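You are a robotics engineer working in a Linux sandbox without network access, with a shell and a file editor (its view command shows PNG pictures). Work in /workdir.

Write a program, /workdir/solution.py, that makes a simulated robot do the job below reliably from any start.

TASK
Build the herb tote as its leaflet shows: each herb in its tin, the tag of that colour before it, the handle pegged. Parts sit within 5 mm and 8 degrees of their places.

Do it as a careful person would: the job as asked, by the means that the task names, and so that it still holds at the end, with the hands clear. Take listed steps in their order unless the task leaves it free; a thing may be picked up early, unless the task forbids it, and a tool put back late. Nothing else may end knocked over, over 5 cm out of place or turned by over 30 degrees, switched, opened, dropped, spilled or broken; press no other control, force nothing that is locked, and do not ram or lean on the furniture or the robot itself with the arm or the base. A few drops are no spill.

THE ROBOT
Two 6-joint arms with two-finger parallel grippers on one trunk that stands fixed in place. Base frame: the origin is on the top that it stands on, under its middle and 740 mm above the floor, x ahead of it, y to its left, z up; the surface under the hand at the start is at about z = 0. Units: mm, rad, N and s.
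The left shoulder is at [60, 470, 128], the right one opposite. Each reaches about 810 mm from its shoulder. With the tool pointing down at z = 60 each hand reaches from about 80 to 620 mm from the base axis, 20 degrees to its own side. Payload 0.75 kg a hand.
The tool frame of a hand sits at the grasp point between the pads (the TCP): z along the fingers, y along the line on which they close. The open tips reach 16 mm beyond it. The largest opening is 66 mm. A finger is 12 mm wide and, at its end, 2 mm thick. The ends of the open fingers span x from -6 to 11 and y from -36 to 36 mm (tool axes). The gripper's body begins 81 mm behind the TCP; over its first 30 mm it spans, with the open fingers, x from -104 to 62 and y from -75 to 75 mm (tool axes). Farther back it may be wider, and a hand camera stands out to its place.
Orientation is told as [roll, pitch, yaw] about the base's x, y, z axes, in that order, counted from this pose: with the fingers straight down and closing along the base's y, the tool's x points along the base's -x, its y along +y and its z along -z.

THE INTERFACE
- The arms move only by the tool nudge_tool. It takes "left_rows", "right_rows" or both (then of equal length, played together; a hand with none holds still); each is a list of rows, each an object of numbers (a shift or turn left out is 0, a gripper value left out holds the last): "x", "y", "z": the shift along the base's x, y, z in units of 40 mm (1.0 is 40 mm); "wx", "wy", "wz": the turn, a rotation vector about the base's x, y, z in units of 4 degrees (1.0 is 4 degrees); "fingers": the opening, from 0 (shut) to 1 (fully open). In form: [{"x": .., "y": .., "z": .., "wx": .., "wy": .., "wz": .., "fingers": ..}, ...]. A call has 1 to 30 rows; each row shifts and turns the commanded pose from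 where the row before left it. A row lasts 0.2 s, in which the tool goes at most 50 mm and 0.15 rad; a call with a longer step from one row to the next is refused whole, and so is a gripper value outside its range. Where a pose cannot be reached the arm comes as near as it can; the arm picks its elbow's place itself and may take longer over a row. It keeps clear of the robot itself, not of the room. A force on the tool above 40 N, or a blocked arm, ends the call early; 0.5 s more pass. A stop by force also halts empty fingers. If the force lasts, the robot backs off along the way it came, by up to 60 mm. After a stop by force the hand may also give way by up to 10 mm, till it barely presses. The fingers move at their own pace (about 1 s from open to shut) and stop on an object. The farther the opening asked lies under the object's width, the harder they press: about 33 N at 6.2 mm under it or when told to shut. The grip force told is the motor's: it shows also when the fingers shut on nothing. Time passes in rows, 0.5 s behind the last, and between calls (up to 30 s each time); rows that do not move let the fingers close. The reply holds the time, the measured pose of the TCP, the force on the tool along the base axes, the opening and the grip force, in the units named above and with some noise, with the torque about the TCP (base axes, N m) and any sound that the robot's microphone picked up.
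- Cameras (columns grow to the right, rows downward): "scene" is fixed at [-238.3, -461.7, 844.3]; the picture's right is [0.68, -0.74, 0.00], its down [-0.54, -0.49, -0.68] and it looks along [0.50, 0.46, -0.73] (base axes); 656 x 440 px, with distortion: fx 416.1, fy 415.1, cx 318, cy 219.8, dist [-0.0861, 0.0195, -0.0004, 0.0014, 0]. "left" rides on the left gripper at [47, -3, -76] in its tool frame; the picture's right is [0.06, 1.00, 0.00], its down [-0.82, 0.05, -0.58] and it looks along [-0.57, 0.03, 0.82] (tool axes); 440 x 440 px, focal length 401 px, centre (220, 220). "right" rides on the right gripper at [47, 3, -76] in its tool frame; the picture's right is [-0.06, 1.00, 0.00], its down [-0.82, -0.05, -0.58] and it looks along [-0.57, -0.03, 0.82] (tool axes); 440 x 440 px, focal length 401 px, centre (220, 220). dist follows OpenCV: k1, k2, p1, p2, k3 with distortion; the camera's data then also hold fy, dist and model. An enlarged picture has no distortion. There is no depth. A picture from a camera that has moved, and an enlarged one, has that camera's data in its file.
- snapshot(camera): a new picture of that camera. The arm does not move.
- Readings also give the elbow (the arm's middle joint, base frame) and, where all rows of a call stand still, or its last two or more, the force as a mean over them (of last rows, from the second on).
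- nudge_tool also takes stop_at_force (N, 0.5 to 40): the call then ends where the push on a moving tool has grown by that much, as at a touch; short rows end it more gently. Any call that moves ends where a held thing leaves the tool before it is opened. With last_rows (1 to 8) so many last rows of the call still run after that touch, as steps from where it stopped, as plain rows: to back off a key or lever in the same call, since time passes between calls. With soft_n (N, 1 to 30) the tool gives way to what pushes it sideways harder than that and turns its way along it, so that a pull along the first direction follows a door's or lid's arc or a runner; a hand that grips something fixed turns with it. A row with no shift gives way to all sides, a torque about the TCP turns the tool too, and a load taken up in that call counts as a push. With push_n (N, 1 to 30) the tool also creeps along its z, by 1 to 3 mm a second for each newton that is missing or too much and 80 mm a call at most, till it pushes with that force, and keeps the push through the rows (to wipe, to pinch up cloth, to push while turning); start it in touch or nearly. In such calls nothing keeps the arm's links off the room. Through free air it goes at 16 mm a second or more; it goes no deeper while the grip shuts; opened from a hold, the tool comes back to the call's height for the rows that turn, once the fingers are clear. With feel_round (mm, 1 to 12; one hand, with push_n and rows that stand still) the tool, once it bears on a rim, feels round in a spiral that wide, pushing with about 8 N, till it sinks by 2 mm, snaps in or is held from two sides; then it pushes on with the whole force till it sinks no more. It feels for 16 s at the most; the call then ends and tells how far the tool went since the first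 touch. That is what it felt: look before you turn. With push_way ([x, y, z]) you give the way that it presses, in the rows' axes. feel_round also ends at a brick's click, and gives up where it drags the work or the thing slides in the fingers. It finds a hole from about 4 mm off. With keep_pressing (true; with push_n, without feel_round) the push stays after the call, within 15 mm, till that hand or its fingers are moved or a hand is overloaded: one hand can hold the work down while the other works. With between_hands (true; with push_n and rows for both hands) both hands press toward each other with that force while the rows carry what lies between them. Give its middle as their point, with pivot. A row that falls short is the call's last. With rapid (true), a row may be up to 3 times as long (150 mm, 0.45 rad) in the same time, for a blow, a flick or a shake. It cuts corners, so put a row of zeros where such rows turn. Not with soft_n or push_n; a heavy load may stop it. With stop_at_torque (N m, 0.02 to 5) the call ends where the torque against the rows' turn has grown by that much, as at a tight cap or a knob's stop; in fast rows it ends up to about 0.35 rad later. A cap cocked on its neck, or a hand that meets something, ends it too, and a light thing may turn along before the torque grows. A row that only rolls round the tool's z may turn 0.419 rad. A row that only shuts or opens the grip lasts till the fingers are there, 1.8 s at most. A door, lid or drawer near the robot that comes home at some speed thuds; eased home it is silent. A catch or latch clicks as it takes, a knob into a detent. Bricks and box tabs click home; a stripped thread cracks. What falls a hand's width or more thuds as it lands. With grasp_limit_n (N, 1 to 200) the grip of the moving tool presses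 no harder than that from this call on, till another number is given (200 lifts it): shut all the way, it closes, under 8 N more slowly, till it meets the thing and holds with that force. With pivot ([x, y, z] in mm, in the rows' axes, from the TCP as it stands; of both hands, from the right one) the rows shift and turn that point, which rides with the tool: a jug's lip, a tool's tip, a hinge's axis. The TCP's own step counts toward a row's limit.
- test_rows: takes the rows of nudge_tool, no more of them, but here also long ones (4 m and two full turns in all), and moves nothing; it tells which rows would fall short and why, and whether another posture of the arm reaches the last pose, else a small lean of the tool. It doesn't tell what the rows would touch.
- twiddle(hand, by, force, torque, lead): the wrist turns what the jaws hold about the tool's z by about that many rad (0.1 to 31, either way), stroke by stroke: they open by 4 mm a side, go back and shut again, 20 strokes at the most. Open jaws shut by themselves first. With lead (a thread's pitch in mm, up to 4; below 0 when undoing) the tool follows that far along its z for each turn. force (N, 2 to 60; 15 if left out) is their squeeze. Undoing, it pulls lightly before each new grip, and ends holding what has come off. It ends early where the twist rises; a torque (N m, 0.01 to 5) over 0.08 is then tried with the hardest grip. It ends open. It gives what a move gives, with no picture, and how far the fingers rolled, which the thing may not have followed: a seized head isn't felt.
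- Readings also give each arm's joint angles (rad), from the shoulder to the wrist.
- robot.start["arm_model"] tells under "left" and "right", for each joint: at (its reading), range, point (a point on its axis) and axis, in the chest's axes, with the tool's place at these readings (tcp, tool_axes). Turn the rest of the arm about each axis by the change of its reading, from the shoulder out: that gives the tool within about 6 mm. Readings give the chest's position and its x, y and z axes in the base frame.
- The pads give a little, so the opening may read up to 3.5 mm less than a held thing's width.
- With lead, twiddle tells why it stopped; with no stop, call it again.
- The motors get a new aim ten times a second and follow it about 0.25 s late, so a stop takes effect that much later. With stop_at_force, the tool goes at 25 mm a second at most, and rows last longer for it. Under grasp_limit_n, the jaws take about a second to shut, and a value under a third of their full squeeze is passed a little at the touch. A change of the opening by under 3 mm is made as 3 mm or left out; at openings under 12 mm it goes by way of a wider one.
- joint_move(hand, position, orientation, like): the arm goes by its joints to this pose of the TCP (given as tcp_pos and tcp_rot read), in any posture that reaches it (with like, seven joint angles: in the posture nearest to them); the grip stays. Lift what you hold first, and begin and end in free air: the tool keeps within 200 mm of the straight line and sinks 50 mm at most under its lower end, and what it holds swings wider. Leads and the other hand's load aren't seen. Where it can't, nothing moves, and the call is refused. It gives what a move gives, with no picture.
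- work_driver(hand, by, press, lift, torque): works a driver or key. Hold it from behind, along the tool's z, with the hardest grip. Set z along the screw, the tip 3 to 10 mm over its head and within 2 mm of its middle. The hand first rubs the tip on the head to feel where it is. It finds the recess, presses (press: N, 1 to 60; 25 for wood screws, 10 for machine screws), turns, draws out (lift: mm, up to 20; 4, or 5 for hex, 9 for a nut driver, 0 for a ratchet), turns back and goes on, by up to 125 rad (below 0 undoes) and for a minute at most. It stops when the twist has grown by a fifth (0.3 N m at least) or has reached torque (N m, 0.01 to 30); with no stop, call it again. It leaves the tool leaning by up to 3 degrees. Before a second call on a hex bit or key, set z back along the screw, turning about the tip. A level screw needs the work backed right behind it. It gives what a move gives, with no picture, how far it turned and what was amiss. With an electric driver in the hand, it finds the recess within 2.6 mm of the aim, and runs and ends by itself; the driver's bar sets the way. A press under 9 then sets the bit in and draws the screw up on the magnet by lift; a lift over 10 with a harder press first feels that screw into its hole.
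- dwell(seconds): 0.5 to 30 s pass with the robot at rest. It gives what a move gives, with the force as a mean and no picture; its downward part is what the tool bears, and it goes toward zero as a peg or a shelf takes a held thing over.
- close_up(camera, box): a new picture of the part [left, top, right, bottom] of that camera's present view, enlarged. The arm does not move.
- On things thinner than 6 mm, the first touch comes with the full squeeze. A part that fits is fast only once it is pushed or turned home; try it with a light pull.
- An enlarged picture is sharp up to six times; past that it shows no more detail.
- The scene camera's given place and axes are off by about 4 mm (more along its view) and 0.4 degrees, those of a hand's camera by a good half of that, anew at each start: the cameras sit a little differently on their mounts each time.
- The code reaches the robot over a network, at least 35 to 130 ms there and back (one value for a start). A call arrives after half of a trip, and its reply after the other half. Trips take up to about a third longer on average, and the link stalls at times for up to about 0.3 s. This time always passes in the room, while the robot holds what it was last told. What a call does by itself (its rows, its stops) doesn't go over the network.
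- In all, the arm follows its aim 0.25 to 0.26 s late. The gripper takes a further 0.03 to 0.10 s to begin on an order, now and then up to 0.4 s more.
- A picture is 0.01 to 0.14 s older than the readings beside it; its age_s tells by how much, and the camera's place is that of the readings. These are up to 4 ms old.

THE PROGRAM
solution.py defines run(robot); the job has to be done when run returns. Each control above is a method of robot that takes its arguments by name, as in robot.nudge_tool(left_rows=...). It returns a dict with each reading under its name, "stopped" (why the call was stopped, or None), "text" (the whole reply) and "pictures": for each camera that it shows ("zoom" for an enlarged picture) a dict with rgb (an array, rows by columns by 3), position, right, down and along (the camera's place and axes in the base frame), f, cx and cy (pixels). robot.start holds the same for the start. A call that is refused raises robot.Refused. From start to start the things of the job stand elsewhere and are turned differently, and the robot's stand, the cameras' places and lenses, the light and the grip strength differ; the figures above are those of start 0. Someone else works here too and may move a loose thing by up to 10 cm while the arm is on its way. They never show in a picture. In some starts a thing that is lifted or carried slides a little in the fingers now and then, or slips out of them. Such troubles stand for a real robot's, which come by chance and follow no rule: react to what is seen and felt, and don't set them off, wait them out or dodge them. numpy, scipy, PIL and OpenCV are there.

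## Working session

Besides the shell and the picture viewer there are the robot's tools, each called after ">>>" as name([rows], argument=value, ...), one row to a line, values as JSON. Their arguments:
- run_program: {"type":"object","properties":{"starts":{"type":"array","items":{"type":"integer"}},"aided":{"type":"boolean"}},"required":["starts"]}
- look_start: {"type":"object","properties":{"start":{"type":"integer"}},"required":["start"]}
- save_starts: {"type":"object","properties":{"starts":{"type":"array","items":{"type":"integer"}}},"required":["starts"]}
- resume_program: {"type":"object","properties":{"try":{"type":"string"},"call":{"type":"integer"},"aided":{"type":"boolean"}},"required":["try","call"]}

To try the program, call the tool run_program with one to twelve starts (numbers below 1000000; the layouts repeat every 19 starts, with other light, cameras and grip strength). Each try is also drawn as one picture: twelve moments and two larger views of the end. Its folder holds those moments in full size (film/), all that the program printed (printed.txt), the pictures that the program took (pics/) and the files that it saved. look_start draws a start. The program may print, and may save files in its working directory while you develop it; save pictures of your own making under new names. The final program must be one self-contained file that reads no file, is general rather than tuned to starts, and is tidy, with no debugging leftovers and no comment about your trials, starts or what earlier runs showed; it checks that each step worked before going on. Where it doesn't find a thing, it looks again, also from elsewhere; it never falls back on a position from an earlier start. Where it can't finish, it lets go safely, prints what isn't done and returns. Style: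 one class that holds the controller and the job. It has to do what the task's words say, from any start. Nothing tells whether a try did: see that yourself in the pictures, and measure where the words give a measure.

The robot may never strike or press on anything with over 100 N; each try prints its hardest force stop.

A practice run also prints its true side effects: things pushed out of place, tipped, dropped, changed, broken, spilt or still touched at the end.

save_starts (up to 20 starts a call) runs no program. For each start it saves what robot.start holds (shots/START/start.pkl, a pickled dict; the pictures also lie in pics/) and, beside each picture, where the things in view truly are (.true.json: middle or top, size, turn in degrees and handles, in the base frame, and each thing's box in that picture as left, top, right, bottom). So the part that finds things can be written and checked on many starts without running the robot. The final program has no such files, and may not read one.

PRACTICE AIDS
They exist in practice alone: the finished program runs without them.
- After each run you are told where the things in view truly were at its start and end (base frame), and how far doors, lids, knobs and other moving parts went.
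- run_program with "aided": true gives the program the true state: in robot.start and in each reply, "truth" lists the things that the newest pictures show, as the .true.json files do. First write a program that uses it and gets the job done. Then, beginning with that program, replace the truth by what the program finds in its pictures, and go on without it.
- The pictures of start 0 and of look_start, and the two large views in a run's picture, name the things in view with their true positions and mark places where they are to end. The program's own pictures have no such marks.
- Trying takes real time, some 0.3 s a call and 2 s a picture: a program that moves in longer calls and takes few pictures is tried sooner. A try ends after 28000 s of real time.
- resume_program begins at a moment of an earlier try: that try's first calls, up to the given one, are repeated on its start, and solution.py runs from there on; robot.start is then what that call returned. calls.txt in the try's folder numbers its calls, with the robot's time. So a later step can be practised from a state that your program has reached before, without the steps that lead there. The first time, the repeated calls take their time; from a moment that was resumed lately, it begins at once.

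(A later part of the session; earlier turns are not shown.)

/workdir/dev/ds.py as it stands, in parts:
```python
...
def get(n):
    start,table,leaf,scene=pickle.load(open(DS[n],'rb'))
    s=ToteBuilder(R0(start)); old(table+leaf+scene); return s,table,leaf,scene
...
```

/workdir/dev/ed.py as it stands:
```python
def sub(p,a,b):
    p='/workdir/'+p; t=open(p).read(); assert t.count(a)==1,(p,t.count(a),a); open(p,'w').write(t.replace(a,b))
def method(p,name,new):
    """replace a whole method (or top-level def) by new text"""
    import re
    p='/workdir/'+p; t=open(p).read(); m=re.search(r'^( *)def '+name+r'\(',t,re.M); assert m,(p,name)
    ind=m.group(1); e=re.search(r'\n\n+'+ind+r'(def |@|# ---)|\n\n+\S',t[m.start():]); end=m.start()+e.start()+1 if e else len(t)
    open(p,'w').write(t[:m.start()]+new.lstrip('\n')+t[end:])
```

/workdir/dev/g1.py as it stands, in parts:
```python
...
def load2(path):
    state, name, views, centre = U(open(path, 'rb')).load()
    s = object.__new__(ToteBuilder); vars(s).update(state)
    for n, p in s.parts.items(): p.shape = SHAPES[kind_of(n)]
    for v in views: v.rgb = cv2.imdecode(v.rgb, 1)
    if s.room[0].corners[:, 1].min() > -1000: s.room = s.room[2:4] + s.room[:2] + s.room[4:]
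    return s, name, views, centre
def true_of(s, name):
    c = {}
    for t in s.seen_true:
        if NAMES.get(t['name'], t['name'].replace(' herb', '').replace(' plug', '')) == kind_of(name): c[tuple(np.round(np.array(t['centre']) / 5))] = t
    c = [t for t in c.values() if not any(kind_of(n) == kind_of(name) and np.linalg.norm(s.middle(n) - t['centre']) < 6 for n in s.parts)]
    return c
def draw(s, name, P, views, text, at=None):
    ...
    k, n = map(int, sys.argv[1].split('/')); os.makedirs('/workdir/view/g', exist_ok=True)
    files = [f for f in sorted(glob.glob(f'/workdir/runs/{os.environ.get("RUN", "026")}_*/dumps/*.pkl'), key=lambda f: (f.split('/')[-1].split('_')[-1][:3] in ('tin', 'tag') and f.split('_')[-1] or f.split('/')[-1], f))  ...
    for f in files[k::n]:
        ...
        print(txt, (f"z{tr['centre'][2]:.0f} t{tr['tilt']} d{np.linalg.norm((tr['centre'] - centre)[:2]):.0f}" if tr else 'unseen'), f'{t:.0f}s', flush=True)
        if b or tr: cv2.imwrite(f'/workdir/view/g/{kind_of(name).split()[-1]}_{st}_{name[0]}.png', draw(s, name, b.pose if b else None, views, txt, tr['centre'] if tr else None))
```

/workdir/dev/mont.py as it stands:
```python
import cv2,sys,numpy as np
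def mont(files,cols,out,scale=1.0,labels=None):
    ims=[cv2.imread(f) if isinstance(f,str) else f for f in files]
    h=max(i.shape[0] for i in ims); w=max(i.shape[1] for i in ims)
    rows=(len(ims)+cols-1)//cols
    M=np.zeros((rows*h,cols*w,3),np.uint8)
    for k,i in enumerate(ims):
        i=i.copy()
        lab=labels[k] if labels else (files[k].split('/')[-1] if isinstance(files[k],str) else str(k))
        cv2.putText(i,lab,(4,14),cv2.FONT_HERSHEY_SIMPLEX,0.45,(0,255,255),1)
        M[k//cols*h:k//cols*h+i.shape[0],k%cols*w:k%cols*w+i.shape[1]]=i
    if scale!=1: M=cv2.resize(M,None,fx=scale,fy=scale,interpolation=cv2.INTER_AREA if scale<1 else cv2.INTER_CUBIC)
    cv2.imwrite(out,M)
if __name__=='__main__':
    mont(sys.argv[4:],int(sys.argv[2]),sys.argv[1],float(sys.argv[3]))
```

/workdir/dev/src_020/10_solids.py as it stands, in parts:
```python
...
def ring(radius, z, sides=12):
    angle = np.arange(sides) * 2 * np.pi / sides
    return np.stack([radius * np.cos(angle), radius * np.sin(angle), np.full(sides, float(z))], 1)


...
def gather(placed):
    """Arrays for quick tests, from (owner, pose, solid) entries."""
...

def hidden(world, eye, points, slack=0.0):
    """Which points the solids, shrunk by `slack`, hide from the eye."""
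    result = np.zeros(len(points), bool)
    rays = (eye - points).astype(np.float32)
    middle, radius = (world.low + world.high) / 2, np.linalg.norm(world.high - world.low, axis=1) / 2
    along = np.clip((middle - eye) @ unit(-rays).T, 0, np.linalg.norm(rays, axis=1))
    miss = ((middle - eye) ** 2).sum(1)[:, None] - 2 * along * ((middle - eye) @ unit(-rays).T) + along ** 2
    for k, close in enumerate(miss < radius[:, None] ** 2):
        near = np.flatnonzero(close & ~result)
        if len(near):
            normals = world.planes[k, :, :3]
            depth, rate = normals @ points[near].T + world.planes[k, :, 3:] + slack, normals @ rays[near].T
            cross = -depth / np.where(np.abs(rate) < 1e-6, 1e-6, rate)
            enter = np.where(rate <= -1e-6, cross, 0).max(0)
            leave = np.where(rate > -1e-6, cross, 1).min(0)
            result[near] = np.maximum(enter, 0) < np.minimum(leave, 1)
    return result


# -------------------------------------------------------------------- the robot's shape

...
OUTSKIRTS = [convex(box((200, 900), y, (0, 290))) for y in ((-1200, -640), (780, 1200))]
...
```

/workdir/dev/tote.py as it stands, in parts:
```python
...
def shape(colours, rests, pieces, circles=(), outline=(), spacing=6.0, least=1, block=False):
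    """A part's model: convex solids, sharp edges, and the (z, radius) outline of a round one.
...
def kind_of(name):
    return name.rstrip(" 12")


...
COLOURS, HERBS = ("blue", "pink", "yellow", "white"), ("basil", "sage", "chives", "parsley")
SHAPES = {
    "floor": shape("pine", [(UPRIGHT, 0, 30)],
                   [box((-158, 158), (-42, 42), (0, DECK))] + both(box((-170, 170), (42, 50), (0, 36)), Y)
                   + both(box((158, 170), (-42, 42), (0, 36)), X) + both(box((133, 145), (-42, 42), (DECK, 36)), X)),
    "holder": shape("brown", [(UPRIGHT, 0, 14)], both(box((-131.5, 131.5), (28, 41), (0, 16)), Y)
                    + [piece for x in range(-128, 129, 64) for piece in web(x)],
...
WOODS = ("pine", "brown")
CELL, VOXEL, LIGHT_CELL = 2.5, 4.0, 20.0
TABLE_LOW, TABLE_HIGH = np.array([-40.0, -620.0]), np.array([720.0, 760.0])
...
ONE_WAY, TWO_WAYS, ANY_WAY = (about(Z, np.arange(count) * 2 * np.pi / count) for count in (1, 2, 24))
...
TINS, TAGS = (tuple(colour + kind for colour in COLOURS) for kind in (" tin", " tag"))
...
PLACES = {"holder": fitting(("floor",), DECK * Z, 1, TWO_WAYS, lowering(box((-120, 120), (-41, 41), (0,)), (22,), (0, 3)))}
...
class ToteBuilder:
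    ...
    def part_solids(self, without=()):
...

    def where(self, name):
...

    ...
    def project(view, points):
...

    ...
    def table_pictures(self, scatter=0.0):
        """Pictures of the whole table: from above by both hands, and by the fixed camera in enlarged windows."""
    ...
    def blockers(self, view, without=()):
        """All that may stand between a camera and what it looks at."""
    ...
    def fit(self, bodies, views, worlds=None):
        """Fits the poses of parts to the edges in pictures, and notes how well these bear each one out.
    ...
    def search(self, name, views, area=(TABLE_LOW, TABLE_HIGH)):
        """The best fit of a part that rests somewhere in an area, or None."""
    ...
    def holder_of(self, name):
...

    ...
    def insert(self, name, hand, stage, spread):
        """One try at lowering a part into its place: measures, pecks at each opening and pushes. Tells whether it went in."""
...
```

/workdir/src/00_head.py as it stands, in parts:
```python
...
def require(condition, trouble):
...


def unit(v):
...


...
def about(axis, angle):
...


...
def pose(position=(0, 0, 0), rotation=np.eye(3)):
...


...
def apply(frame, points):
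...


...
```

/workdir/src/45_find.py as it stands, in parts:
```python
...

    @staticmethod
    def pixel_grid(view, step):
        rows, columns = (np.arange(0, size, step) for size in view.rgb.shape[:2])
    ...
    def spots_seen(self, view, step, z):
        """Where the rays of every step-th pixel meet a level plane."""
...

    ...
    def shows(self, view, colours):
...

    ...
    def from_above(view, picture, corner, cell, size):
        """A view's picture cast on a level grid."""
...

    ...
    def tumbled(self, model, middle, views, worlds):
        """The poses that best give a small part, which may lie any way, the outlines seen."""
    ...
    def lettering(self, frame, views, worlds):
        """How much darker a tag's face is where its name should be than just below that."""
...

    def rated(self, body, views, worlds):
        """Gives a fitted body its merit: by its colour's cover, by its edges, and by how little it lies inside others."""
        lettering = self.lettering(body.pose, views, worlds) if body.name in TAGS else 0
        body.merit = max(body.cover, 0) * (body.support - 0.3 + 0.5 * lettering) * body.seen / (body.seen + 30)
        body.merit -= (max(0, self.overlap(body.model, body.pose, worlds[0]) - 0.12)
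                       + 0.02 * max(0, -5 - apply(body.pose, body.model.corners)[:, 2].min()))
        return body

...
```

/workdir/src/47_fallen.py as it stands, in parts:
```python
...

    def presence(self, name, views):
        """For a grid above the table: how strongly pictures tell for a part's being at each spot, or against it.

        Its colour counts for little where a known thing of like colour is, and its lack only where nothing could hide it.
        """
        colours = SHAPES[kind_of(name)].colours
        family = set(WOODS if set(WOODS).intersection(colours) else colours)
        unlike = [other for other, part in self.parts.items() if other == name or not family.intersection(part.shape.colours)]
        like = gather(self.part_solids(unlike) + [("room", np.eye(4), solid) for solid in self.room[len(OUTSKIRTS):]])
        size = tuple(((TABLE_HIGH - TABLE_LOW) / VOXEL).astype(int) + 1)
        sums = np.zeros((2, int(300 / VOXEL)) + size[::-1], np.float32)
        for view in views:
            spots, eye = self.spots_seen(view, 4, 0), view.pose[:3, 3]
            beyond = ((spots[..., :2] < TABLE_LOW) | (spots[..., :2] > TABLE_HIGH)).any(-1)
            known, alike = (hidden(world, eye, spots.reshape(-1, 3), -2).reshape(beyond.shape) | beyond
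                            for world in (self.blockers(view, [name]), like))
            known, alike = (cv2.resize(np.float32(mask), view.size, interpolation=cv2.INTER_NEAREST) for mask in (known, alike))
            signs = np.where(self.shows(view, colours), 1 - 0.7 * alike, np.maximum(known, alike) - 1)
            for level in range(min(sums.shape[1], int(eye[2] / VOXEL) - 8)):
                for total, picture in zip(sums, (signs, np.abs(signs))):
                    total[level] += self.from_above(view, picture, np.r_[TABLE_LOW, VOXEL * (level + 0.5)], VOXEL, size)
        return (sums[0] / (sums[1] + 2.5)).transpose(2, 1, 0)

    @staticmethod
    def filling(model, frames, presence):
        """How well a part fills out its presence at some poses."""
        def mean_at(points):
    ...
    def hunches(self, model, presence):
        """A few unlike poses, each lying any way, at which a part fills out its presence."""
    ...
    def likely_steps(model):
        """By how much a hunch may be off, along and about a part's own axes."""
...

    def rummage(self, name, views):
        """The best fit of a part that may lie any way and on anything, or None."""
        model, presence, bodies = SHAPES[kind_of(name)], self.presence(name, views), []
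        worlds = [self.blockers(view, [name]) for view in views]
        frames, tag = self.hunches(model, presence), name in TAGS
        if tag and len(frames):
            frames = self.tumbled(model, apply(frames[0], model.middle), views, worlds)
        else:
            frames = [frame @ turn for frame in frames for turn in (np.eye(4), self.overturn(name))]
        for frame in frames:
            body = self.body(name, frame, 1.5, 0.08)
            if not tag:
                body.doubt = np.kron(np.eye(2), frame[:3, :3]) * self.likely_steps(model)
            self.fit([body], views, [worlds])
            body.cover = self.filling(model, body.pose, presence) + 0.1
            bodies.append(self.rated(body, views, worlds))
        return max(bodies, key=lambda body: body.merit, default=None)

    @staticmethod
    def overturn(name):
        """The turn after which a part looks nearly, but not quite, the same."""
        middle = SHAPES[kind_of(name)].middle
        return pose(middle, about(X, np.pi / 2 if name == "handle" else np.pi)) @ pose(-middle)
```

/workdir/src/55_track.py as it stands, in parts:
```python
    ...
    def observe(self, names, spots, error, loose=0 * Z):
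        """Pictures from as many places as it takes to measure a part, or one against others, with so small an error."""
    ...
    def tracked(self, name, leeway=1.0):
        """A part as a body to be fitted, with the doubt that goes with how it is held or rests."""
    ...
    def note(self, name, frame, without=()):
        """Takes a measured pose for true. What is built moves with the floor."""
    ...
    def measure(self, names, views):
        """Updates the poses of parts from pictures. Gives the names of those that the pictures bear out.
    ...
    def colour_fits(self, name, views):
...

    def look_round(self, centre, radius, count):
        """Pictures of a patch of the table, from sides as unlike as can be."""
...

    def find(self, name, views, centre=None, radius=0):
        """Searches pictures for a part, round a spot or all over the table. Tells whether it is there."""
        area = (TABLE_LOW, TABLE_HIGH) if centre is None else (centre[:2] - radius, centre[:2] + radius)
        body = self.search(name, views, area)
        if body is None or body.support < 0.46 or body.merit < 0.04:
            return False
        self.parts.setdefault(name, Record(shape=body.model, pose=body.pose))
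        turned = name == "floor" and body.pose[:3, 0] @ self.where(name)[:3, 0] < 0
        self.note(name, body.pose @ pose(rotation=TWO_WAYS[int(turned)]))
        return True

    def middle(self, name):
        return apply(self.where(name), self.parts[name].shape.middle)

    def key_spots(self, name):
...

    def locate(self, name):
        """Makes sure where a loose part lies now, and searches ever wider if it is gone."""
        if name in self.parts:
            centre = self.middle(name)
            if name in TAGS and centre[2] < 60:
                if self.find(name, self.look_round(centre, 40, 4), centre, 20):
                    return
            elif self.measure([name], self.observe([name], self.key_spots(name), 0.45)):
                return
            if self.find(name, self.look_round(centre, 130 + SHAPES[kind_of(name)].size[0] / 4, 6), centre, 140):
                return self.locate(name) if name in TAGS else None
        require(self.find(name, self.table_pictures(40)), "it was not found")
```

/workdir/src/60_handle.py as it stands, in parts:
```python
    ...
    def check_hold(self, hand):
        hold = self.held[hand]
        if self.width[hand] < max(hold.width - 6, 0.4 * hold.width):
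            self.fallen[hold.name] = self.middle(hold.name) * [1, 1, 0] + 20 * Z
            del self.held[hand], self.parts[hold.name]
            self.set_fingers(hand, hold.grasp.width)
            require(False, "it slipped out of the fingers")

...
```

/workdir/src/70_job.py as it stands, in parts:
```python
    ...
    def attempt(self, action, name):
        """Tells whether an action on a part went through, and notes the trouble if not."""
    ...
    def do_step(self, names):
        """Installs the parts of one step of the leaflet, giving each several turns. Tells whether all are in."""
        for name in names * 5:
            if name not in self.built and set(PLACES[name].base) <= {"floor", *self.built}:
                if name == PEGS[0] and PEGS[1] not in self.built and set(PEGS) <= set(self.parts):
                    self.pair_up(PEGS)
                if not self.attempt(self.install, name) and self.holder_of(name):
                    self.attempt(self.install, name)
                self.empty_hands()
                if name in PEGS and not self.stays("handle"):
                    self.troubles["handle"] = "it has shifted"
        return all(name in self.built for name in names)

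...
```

```bash
cat /tmp/g0.txt /tmp/g1.txt | sort -k2,3 | sed 's/0\././g' | paste -d'|' - - - 
```

```text
36 basil e2 s.78 c.53 m.22 z23 t87 d104 2s|24 basil e4 s.81 c.56 m.25 z63 t0 d62 2s|24 blue tag e3 s.64 c.69 m.26 z10 t81 d39 2s
36 blue tag e2 s.78 c.68 m.38 z8 t90 d3 2s|19 blue tin e14 s.32 c.16 m.00 z40 t0 d17 2s|24 blue tin e5 s.77 c.62 m.28 z27 t90 d123 2s
27 blue tin e7 s.63 c.60 m.18 z27 t90 d55 2s|31 blue tin e2 s.67 c.65 m.23 z27 t90 d81 2s|36 blue tin e19 s.21 c.14 m-.01 z40 t0 d7 2s
19 board 1 e4 s.67 c.58 m.21 z45 t90 d98 3s|21 board 1 e6 s.66 c.56 m.19 z26 t96 d177 3s|22 board 1 e58 s.16 c.26 m-.04 z39 t88 d155 3s
24 board 1 e28 s.16 c.48 m-.14 z32 t90 d110 3s|27 board 1 e5 s.72 c.60 m.24 z35 t105 d159 3s|29 board 1 e5 s.62 c.55 m.17 z133 t14 d45 3s
31 board 1 e4 s.69 c.57 m.22 z26 t100 d139 3s|33 board 1 e2 s.61 c.49 m.15 z115 t5 d70 3s|34 board 1 e6 s.63 c.60 m.19 z45 t104 d134 3s
36 board 1 e3 s.73 c.68 m.28 z49 t106 d158 3s|22 chives e5 s.76 c.37 m.15 z22 t88 d134 2s|27 handle e16 s.63 c.58 m.19 z45 t90 d49 3s
34 handle e2 s.72 c.49 m.20 z26 t0 d22 4s|33 handle e3 s.75 c.65 m.29 z9 t90 d20 3s|36 handle e3 s.65 c.45 m.16 z43 t0 d29 4s
22 handle e4 s.76 c.37 m.17 z26 t0 d27 3s|24 handle e4 s.66 c.47 m.17 z7 t0 d27 3s|31 handle e4 s.70 c.50 m.20 z9 t90 d60 4s
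19 handle e5 s.81 c.58 m.29 z7 t180 d68 4s|29 handle e5 s.68 c.38 m.14 z26 t0 d55 3s|21 handle e6 s.72 c.41 m.17 z9 t90 d10 3s
33 holder e2 s.75 c.71 m.31 z8 t0 d12 3s|36 holder e2 s.71 c.60 m.24 z8 t0 d19 3s|19 holder e4 s.77 c.60 m.27 z8 t0 d8 4s
22 holder e4 s.72 c.61 m.25 z28 t9 d42 4s|24 holder e4 s.65 c.69 m.24 z8 t0 d15 4s|27 holder e4 s.81 c.57 m.28 z8 t0 d6 3s
31 holder e4 s.72 c.65 m.27 z8 t0 d27 4s|34 holder e4 s.76 c.69 m.31 z8 t0 d3 3s|21 holder e6 s.75 c.69 m.30 z8 t0 d20 3s
29 holder e6 s.69 c.66 m.25 z8 t0 d6 3s|19 parsley e-1 s.74 c.51 m.20 unseen 2s|27 parsley e-1 s.77 c.51 m.22 unseen 2s
31 parsley e-1 s.76 c.59 m.25 unseen 2s|19 peg 1 e6 s.76 c.51 m.19 z7 t90 d197 2s|21 peg 1 e5 s.75 c.62 m.25 z7 t90 d26 2s
22 peg 1 e127 s.50 c.44 m.04 z10 t90 d66 2s|24 peg 1 e6 s.62 c.60 m.17 z20 t180 d37 2s|27 peg 1 e4 s.80 c.68 m.32 z7 t90 d14 2s
29 peg 1 e5 s.68 c.72 m.25 z34 t0 d30 2s|31 peg 1 e5 s.70 c.72 m.27 z20 t0 d16 2s|33 peg 1 e356 s.00 c.13 m-.00 z10 t90 d185 0s
34 peg 1 e3 s.72 c.73 m.28 z20 t0 d3 2s|36 peg 1 e2 s.73 c.48 m.19 z7 t90 d20 2s|21 pink tag e-1 None z-732 t90 d682 1s
29 pink tag e6 s.66 c.67 m.32 z9 t132 d11 2s|33 pink tag e2 s.71 c.68 m.27 z15 t29 d66 2s|21 pink tin e-1 s.21 c.16 m-.01 unseen 2s
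24 pink tin e4 s.78 c.14 m.06 z27 t90 d59 2s|29 pink tin e-1 s.25 c.12 m-.01 unseen 2s|33 pink tin e-1 s.36 c.24 m.01 unseen 2s
36 pink tin e-1 s.77 c.60 m.26 unseen 2s|33 sage e2 s.70 c.60 m.13 z22 t88 d176 2s|21 sage e5 s.79 c.61 m.27 z80 t0 d24 2s
29 sage e6 s.74 c.53 m.21 z22 t87 d91 2s|19 slat 2 e4 s.63 c.52 m.17 z23 t90 d76 3s|21 slat 2 e5 s.68 c.55 m.21 z36 t0 d46 4s
24 slat 2 e4 s.59 c.51 m.14 z31 t0 d8 3s|27 slat 2 e5 s.76 c.58 m.27 z14 t131 d36 4s|31 slat 2 e5 s.74 c.57 m.25 z22 t0 d48 3s
33 slat 2 e16 s.42 c.47 m.05 z29 t67 d32 3s|34 slat 2 e15 s.33 c.47 m.02 z40 t90 d49 3s|36 slat 2 e3 s.69 c.44 m.17 z53 t0 d15 3s
19 white tag e-1 s.81 c.59 m.35 unseen 2s|27 white tag e-1 s.23 c.30 m-.02 unseen 1s|31 white tag e-1 None unseen 1s
19 white tin e-1 s.24 c.19 m-.01 unseen 1s|22 white tin e-1 s.19 c.19 m-.04 unseen 2s|27 white tin e-1 s.66 c.58 m.20 unseen 2s
31 white tin e-1 s.16 c.25 m-.03 unseen 2s|34 white tin e-1 s.41 c.30 m.03 unseen 2s|22 yellow tag e-1 s.79 c.71 m.43 unseen 2s
34 yellow tag e-1 s.74 c.64 m.27 unseen 2s|21 yellow tin e5 s.69 c.67 m.24 z41 t91 d92 2s|22 yellow tin e339 s.57 c.03 m.01 z40 t0 d26 1s
29 yellow tin e13 s.26 c.60 m-.02 z54 t0 d56 2s|33 yellow tin e0 s.38 c.18 m.01 z40 t0 d0 2s|34 yellow tin e1235 s.36 c.09 m.00 z-713 t90 d595 1s
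```

```bash
cd /workdir/view; python3 - <<'E'
import glob,sys; sys.path.insert(0,'/workdir/dev')
from mont import mont
f=sorted(glob.glob('g/tin_*'))+['g/board_22_b.png','g/board_24_b.png','g/peg_22_p.png','g/slat_33_s.png','g/slat_34_s.png','g/handle_27_h.png']
mont(f,5,'a.png',1.0,['']*len(f))
E
```

```text
(no output)
```

View /workdir/view/a.png

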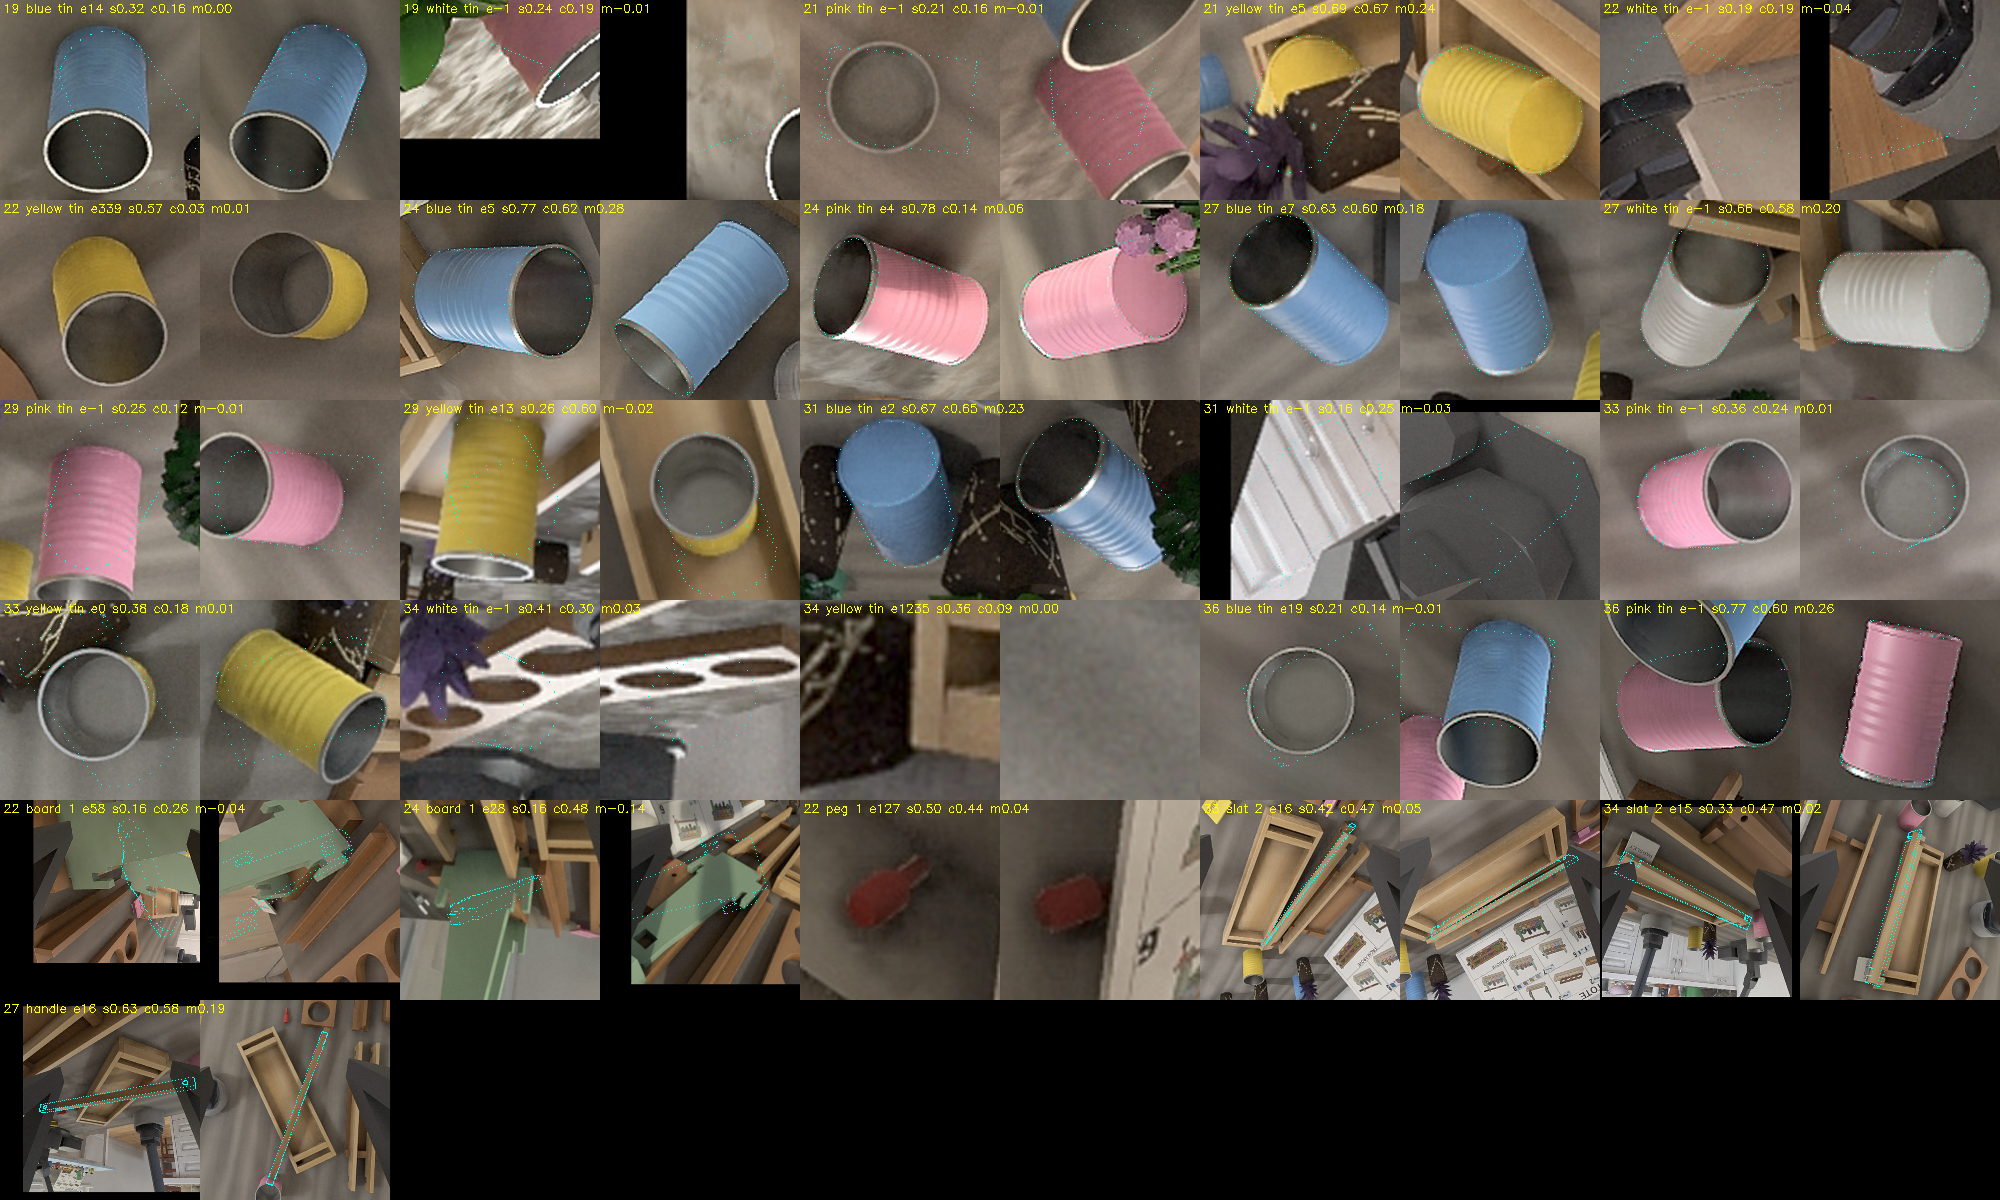

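```bash
cd /workdir; python3 - <<'E'
import sys; sys.path.insert(0,'/workdir/dev')
from ed import sub, method
t=open('src/10_solids.py').read()
a=t.index('def hidden('); b=t.index('# -------------------------------------------------------------------- the robot')
t=t[:a]+'''def burial(world, eye, points, slack=0.0):
    """For each point: what share of its way to the eye lies behind the solids, shrunk by `slack`."""
    result = np.zeros(len(points), np.float32)
    rays = (eye - points).astype(np.float32)
    middle, radius = (world.low + world.high) / 2, np.linalg.norm(world.high - world.low, axis=1) / 2
    along = np.clip((middle - eye) @ unit(-rays).T, 0, np.linalg.norm(rays, axis=1))
    miss = ((middle - eye) ** 2).sum(1)[:, None] - 2 * along * ((middle - eye) @ unit(-rays).T) + along ** 2
    for k, close in enumerate(miss < radius[:, None] ** 2):
        near = np.flatnonzero(close)
        if len(near):
            normals = world.planes[k, :, :3]
            depth, rate = normals @ points[near].T + world.planes[k, :, 3:] + slack, normals @ rays[near].T
            cross = -depth / np.where(np.abs(rate) < 1e-6, 1e-6, rate)
            enter = np.where(rate <= -1e-6, cross, 0).max(0, initial=0)
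            leave = np.where(rate > -1e-6, cross, 1).min(0, initial=1)
            result[near] = np.maximum(result[near], leave * (enter < leave))
    return result


def hidden(world, eye, points, slack=0.0):
    return burial(world, eye, points, slack) > 0


'''+t[b:]
open('src/10_solids.py','w').write(t)
t=open('src/47_fallen.py').read()
a=t.index('    def presence('); b=t.index('    @staticmethod\n    def filling')
t=t[:a]+'''    def presence(self, name, views):
        """For a grid above the table: how strongly pictures tell for a part's being at each spot, or against it.

        Its colour counts for little in front of a known thing of like colour.
        """
        colours = SHAPES[kind_of(name)].colours
        family = set(WOODS if set(WOODS).intersection(colours) else colours)
        unlike = [other for other, part in self.parts.items() if other == name or not family.intersection(part.shape.colours)]
        like = gather(self.part_solids(unlike) + [("room", np.eye(4), solid) for solid in self.room[len(OUTSKIRTS):]])
        size = tuple(((TABLE_HIGH - TABLE_LOW) / VOXEL).astype(int) + 1)
        sums = np.zeros((2, int(300 / VOXEL)) + size[::-1], np.float32)
        for view in views:
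            spots, eye = self.spots_seen(view, 3, 0), view.pose[:3, 3]
            known, alike = (burial(world, eye, spots.reshape(-1, 3), -1.5).reshape(spots.shape[:2])
                            for world in (self.blockers(view, [name]), like))
            alike = (alike > 0) | ((spots[..., :2] < TABLE_LOW) | (spots[..., :2] > TABLE_HIGH)).any(-1)
            ground, alike = (cv2.resize(np.float32(picture), view.size, interpolation=cv2.INTER_NEAREST)
                             for picture in (known * eye[2], alike))
            signs = np.where(self.shows(view, colours), 1 - 0.6 * alike, -1)
            for level in range(min(sums.shape[1], int(eye[2] / VOXEL) - 8)):
                corner = np.r_[TABLE_LOW, VOXEL * (level + 0.5)]
                clear = np.float32(ground < corner[2])
                sums[:, level] += [self.from_above(view, picture, corner, VOXEL, size) for picture in (signs * clear, clear)]
        return (sums[0] / (sums[1] + 2)).transpose(2, 1, 0)

'''+t[b:]
a=t.index('    def rummage(')
t=t[:a]+'''    def rummage(self, name, views):
        """The best fit of a part that may lie any way and on anything, or None."""
        model, presence, bodies = SHAPES[kind_of(name)], self.presence(name, views), []
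        worlds = [self.blockers(view, [name]) for view in views]
        for number, frame in enumerate(self.hunches(model, presence)):
            middle = apply(frame, model.middle)
            if name in TAGS:
                tries = [self.body(name, each, 1.5, 0.08) for each in self.tumbled(model, middle, views, worlds)[:6 * (number < 1)]]
            else:
                tries = [self.body(name, each, 0, 0) for each in self.likenesses(name, frame)[:8 if number < 3 else 2]]
                for body in tries:
                    body.doubt = np.kron(np.eye(2), body.pose[:3, :3]) * self.likely_steps(model)
            if name in TINS + HERBS:
                tries.append(self.body(name, pose(middle - model.middle), 8, 0.04))
            for body in tries:
                self.fit([body], views, [worlds])
                body.cover = max(self.filling(model, body.pose, presence), 0) + 0.25
                bodies.append(self.rated(body, views, worlds))
        return max(bodies, key=lambda body: body.merit, default=None)

    @staticmethod
    def likenesses(name, frame):
        """A pose, and those in which the part looks much the same from afar."""
        middle, eighths = SHAPES[kind_of(name)].middle, {"slat": (0, 4, 1, 2, 3, 5, 6, 7), "handle": (0, 2, 1, 3)}
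        return frame @ pose(middle, about(X, np.pi / 4 * np.array(eighths.get(kind_of(name), (0, 4))))) @ pose(-middle)
'''
open('src/47_fallen.py','w').write(t)
sub('src/45_find.py','''    def rated(self''','''    def capping(self, name, frame, views, worlds):
        """How far pictures bear out which end of a tin is the closed one, which alone shows the tin's colour."""
        signs = [0.0]
        for (view, world), (z, side) in itertools.product(zip(views, worlds), ((0, -1), (80, 1))):
            eye, spots = view.pose[:3, 3], apply(frame, ring(15, z))
            pixels = self.project(view, spots).round().astype(int)
            if (side * unit(eye - spots[0]) @ frame[:3, 2] > 0.3 and ((pixels > 0) & (pixels < view.size)).all()
                    and not hidden(world, eye, spots).any()):
                signs.append(side * (0.5 - self.shows(view, SHAPES[name].colours)[pixels[:, 1], pixels[:, 0]].mean()))
        return np.mean(signs)

    def rated(self''')
sub('src/45_find.py','''        lettering = self.lettering(body.pose, views, worlds) if body.name in TAGS else 0
        body.merit = max(body.cover, 0) * (body.support - 0.3 + 0.5 * lettering) * body.seen / (body.seen + 30)
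''','''        marks = (self.lettering(body.pose, views, worlds) if body.name in TAGS
                 else 0.5 * self.capping(body.name, body.pose, views, worlds) if body.name in TINS else 0)
        body.merit = body.cover * (body.support - 0.3 + 0.5 * marks) * body.seen / (body.seen + 30)
''')
E
python3 dev/build.py; cat > dev/g1.sh <<'E'
cd /workdir/dev; export OMP_NUM_THREADS=1; (python3 g1.py 0/2 "$@" > /tmp/g0.txt 2>&1 & python3 g1.py 1/2 "$@" > /tmp/g1.txt 2>&1; wait); cat /tmp/g0.txt /tmp/g1.txt | sort -k2,3 | sed 's/0\././g; s/ e-1//; s/ unseen//; s/ d[0-9]*//' | paste -d'|' - - - -
E
bash dev/g1.sh
```

```text
36 basil e2 s.78 c.63 m.27 z23 t87 2s|24 basil e4 s.81 c.67 m.30 z63 t0 2s|24 blue tag e3 s.64 c.88 m.33 z10 t81 2s|36 blue tag e2 s.78 c.86 m.48 z8 t90 2s
19 blue tin e4 s.72 c.31 m.15 z40 t0 3s|24 blue tin e4 s.77 c.81 m.40 z27 t90 3s|27 blue tin e7 s.62 c.79 m.30 z27 t90 3s|31 blue tin e2 s.67 c.83 m.36 z27 t90 3s
36 blue tin e2 s.78 c.35 m.18 z40 t0 3s|19 board 1 e4 s.68 c.76 m.28 z45 t90 3s|21 board 1 e6 s.66 c.72 m.25 z26 t96 3s|22 board 1 e575 s.14 c.49 m-.07 z135 t20 2s
24 board 1 e5 s.39 c.53 m.05 z32 t90 3s|27 board 1 e5 s.72 c.79 m.32 z35 t105 3s|29 board 1 e5 s.62 c.61 m.19 z133 t14 3s|31 board 1 e3 s.69 c.76 m.29 z26 t100 3s
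33 board 1 e3 s.61 c.63 m.19 z115 t5 3s|34 board 1 e5 s.64 c.74 m.24 z45 t104 3s|36 board 1 e3 s.73 c.86 m.36 z49 t106 3s|22 chives e5 s.68 c.51 m.17 z22 t88 2s
36 handle e2 s.66 c.49 m.17 z43 t0 3s|33 handle e3 s.75 c.83 m.37 z9 t90 5s|34 handle e3 s.72 c.54 m.22 z26 t0 5s|22 handle e4 s.76 c.45 m.20 z26 t0 3s
24 handle e4 s.66 c.68 m.24 z7 t0 4s|27 handle e4 s.69 c.70 m.26 z45 t90 5s|31 handle e4 s.70 c.66 m.26 z9 t90 5s|19 handle e5 s.80 c.77 m.38 z7 t180 5s
21 handle e6 s.72 c.54 m.22 z9 t90 4s|29 handle e6 s.77 c.46 m.21 z26 t0 4s|33 holder e2 s.75 c.89 m.39 z8 t0 4s|36 holder e3 s.70 c.77 m.30 z8 t0 4s
19 holder e4 s.77 c.77 m.36 z8 t0 3s|22 holder e4 s.72 c.72 m.30 z28 t9 2s|27 holder e4 s.81 c.72 m.36 z8 t0 2s|31 holder e4 s.72 c.82 m.34 z8 t0 4s
34 holder e4 s.76 c.87 m.39 z8 t0 4s|24 holder e5 s.65 c.88 m.30 z8 t0 3s|21 holder e6 s.75 c.87 m.38 z8 t0 3s|29 holder e6 s.69 c.82 m.32 z8 t0 3s
19 parsley s.76 c.57 m.23 2s|27 parsley s.77 c.67 m.29 2s|31 parsley s.79 c.72 m.31 2s|19 peg 1 e6 s.77 c.64 m.25 z7 t90 2s
21 peg 1 e5 s.75 c.80 m.33 z7 t90 2s|22 peg 1 e138 s.58 c.30 m.08 z10 t90 2s|24 peg 1 e6 s.62 c.80 m.22 z20 t180 2s|27 peg 1 e4 s.79 c.86 m.40 z7 t90 2s
29 peg 1 e5 s.68 c.79 m.28 z34 t0 2s|31 peg 1 e5 s.70 c.91 m.34 z20 t0 2s|33 peg 1 e360 s.69 c.33 m.08 z10 t90 1s|34 peg 1 e3 s.72 c.88 m.34 z20 t0 2s
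36 peg 1 e2 s.73 c.64 m.25 z7 t90 2s|21 pink tag None z-732 t90 1s|29 pink tag e6 s.66 c.86 m.41 z9 t132 2s|33 pink tag e2 s.71 c.86 m.34 z15 t29 2s
21 pink tin s.66 c.33 m.14 3s|24 pink tin e4 s.71 c.30 m.14 z27 t90 3s|29 pink tin s.71 c.30 m.15 3s|33 pink tin s.72 c.38 m.18 3s
36 pink tin s.77 c.77 m.40 3s|21 sage e5 s.83 c.69 m.32 z80 t0 2s|29 sage e6 s.73 c.73 m.29 z22 t87 3s|33 sage e8 s.42 c.61 m.07 z22 t88 2s
19 slat 2 e5 s.77 c.58 m.26 z23 t90 7s|21 slat 2 e5 s.68 c.67 m.25 z36 t0 7s|24 slat 2 e4 s.59 c.56 m.16 z31 t0 8s|27 slat 2 e5 s.76 c.74 m.33 z14 t131 7s
31 slat 2 e4 s.75 c.67 m.29 z22 t0 7s|33 slat 2 e3 s.62 c.57 m.18 z29 t67 7s|34 slat 2 e3 s.71 c.53 m.22 z40 t90 7s|36 slat 2 e3 s.70 c.44 m.17 z53 t0 7s
19 white tag s.81 c.73 m.43 2s|27 white tag None 1s|31 white tag s.44 c.41 m.06 2s|19 white tin s.29 c.45 m.01 2s
22 white tin s.36 c.25 m.01 2s|27 white tin s.65 c.75 m.32 3s|31 white tin s.67 c.28 m.12 3s|34 white tin s.41 c.39 m.02 1s
22 yellow tag s.79 c.90 m.55 2s|34 yellow tag s.74 c.77 m.32 2s|21 yellow tin e5 s.68 c.95 m.43 z41 t91 3s|22 yellow tin e6 s.74 c.25 m.13 z40 t0 2s
29 yellow tin e5 s.70 c.27 m.13 z54 t0 3s|33 yellow tin e2 s.70 c.27 m.13 z40 t0 3s|34 yellow tin e1239 s.67 c.25 m.05 z-713 t90 1s|
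```

```bash
cd /workdir; python3 - <<'E'
import sys; sys.path.insert(0,'/workdir/dev')
from ed import sub, method
t=open('src/55_track.py').read()
a=t.index('    def find(self'); b=t.index('    def middle(self')
t=t[:a]+'''    def find(self, name, views, centre=None, radius=0, anyhow=False):
        """Searches pictures for a part: resting on the table, round a spot or all over, or else lying anyhow."""
        area = (TABLE_LOW, TABLE_HIGH) if centre is None else (centre[:2] - radius, centre[:2] + radius)
        found = [(self.search(name, views, area), 0.04), (anyhow and self.rummage(name, views), 0.1)]
        found = [body for body, least in found if body and body.support > 0.46 and body.merit > least]
        if found:
            body = max(found, key=lambda body: body.support)
            self.parts.setdefault(name, Record(shape=body.model, pose=body.pose))
            turned = name == "floor" and body.pose[:3, 0] @ self.where(name)[:3, 0] < 0
            self.note(name, body.pose @ pose(rotation=TWO_WAYS[int(turned)]))
        return bool(found)

'''+t[b:]
a=t.index('    def locate(self')
t=t[:a]+'''    def confirm(self, name, anyhow=False):
        """Takes a close look at a loose part. Tells whether it is about where it was thought to be."""
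        centre = self.middle(name)
        if name in TAGS and (anyhow or centre[2] < 60):
            return self.find(name, self.look_round(centre, 40, 4), centre, 20, anyhow)
        return bool(self.measure([name], self.observe([name], self.key_spots(name), 0.45)))

    def review(self, centre, views):
        """Measures the loose things round a spot again, and takes the parts among them that are gone for fallen."""
        for name in [name for name in self.parts if name not in self.built + ["floor"] and not self.holder_of(name)]:
            near = np.linalg.norm((self.middle(name) - centre)[:2]) < 200
            if near and not self.measure([name], views) and name in PLACES and not self.colour_fits(name, views):
                self.lose(name)

    def lose(self, name):
        self.fallen[name] = self.middle(name) * [1, 1, 0] + 20 * Z
        del self.parts[name]

    def locate(self, name):
        """Makes sure where a loose part lies now, and searches ever wider if it is gone."""
        if name in self.parts and self.confirm(name):
            return
        centre = self.middle(name) * [1, 1, 0] + 20 * Z if name in self.parts else self.fallen.get(name)
        views = [] if centre is None else self.look_round(centre, 130 + SHAPES[kind_of(name)].size.max() / 4, 6)
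        if views and name not in self.parts:
            self.review(centre, views)
        if not (views and self.find(name, views, centre, 140, name != "floor")):
            views += self.table_pictures(40)
            require(self.find(name, views, anyhow=name != "floor"), "it was not found")
        for other in [other for other in self.fallen if other not in self.parts]:
            self.find(other, views, self.fallen[other], 140, True)
        self.confirm(name, True)
'''
open('src/55_track.py','w').write(t)
sub('src/60_handle.py','''            self.fallen[hold.name] = self.middle(hold.name) * [1, 1, 0] + 20 * Z
            del self.held[hand], self.parts[hold.name]
''','''            self.lose(hold.name)
            del self.held[hand]
''')
sub('src/70_job.py','''                if not self.attempt(self.install, name) and self.holder_of(name):''','''                if not self.attempt(self.install, name) and (self.holder_of(name) or name not in self.parts):''')
E
python3 dev/build.py; cat > dev/g2.py <<'E'
"""Offline: review + find on dumped views, flip margins, then plans."""
from g1 import *
from p2 import desc
k, n = map(int, sys.argv[1].split('/'))
files = [f for f in sorted(glob.glob(f'/workdir/runs/{os.environ.get("RUN", "026")}_*/dumps/*.pkl')) if len(sys.argv) < 3 or any(a in f for a in sys.argv[2:])]
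for f in files[k::n]:
    s, name, views, centre = load2(f); st = f.split('start')[1].split('/')[0]; had = set(s.parts)
    s.review(centre, views); lost = had - set(s.parts)
    ok = s.find(name, views, centre, 140, True); txt = f'{st} {name} {"" if ok else "MISS"} {lost or ""}'
    for o in lost: txt += f' {s.find(o, views, s.fallen[o], 140, True)}'
    if ok:
        P = s.where(name); m = s.parts[name].shape; T = true_of(s, name)
        if T: txt += f" e{min(np.linalg.norm(t['centre'] - s.middle(name)) for t in T):.0f}"
        if name not in TAGS and name != 'holder':
            sc = []
            for F in s.likenesses(name, P)[:2]:
                b = s.tracked(name); b.pose = F; s.fit([b], views); sc.append(b.support)
            txt += f' flip{sc[0] - sc[1]:+.2f}'
        cv2.imwrite(f'/workdir/view/g/{kind_of(name).split()[-1]}_{st}_{name[0]}.png', draw(s, name, P, views, txt))
        os.makedirs('/workdir/dev/cache/fallen', exist_ok=True)
        pickle.dump((f, {n: p.pose for n, p in s.parts.items()}), open(f'/workdir/dev/cache/fallen/{st}_{name}.pkl', 'wb'))
    print(txt, flush=True)
E
sed 's/g1.py/g2.py/g; s/paste.*/paste -d"|" - - - - -/' dev/g1.sh > dev/g2.sh; bash dev/g2.sh | sed -E 's/ +/ /g'
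```

```text
36 basil flip+.30|24 basil flip+.34|24 blue tag |36 blue tag |19 blue tin flip+.07
24 blue tin flip+.05|27 blue tin e7 flip+.06|31 blue tin flip+.08|36 blue tin flip+.04|19 board 1 e434 flip+.48
21 board 1 {'sage'} True e589 flip+.50|22 board 1 MISS |24 board 1 MISS {'peg 2'} True|27 board 1 flip+.53|29 board 1 flip+.34
31 board 1 flip+.57|33 board 1 {'handle', 'slat 1'} True False e312 flip+.38|34 board 1 {'peg 2'} True flip+.46|36 board 1 flip+.39|22 chives flip+.32
21 handle e6 flip+.22|24 handle flip+.17|22 handle flip+.18|36 handle flip+.18|19 handle flip+.20
29 handle flip+.21|34 handle flip+.21|27 handle flip+.26|31 handle flip+.26|33 handle flip+.27
19 holder |21 holder |27 holder |31 holder |34 holder 
36 holder |29 holder e6|24 holder {'blue tag'} True|33 holder {'blue tag'} True|22 holder {'pink tag'} True
19 parsley flip+.25|27 parsley flip+.35|31 parsley flip+.35|19 peg 1 e6 flip+.26|21 peg 1 flip+.27
22 peg 1 MISS |24 peg 1 flip+.15|27 peg 1 flip+.32|29 peg 1 e359 flip+.28|31 peg 1 flip+.34
33 peg 1 MISS |34 peg 1 flip+.33|36 peg 1 flip+.24|21 pink tag MISS |29 pink tag e6
33 pink tag |21 pink tin flip+.00|24 pink tin flip+.07|29 pink tin flip+.04|33 pink tin flip+.05
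36 pink tin flip+.08|29 sage e8 flip+.42|21 sage flip+.48|33 sage MISS {'handle'} False|19 slat 2 flip+.11
21 slat 2 flip+.12|24 slat 2 flip+.09|27 slat 2 flip+.08|31 slat 2 flip+.13|33 slat 2 {'handle'} True flip+.11
34 slat 2 flip+.09|36 slat 2 flip+.07|19 white tag |27 white tag |31 white tag MISS 
19 white tin flip+.04|22 white tin flip+.03|27 white tin flip+.07|31 white tin flip+.02|34 white tin {'pink tin'} True flip+.05
22 yellow tag |34 yellow tag {'peg 2'} False|21 yellow tin flip+.06|22 yellow tin flip+.00|29 yellow tin flip+.00
33 yellow tin flip+.05|34 yellow tin MISS {'pink tin'} True|||
```

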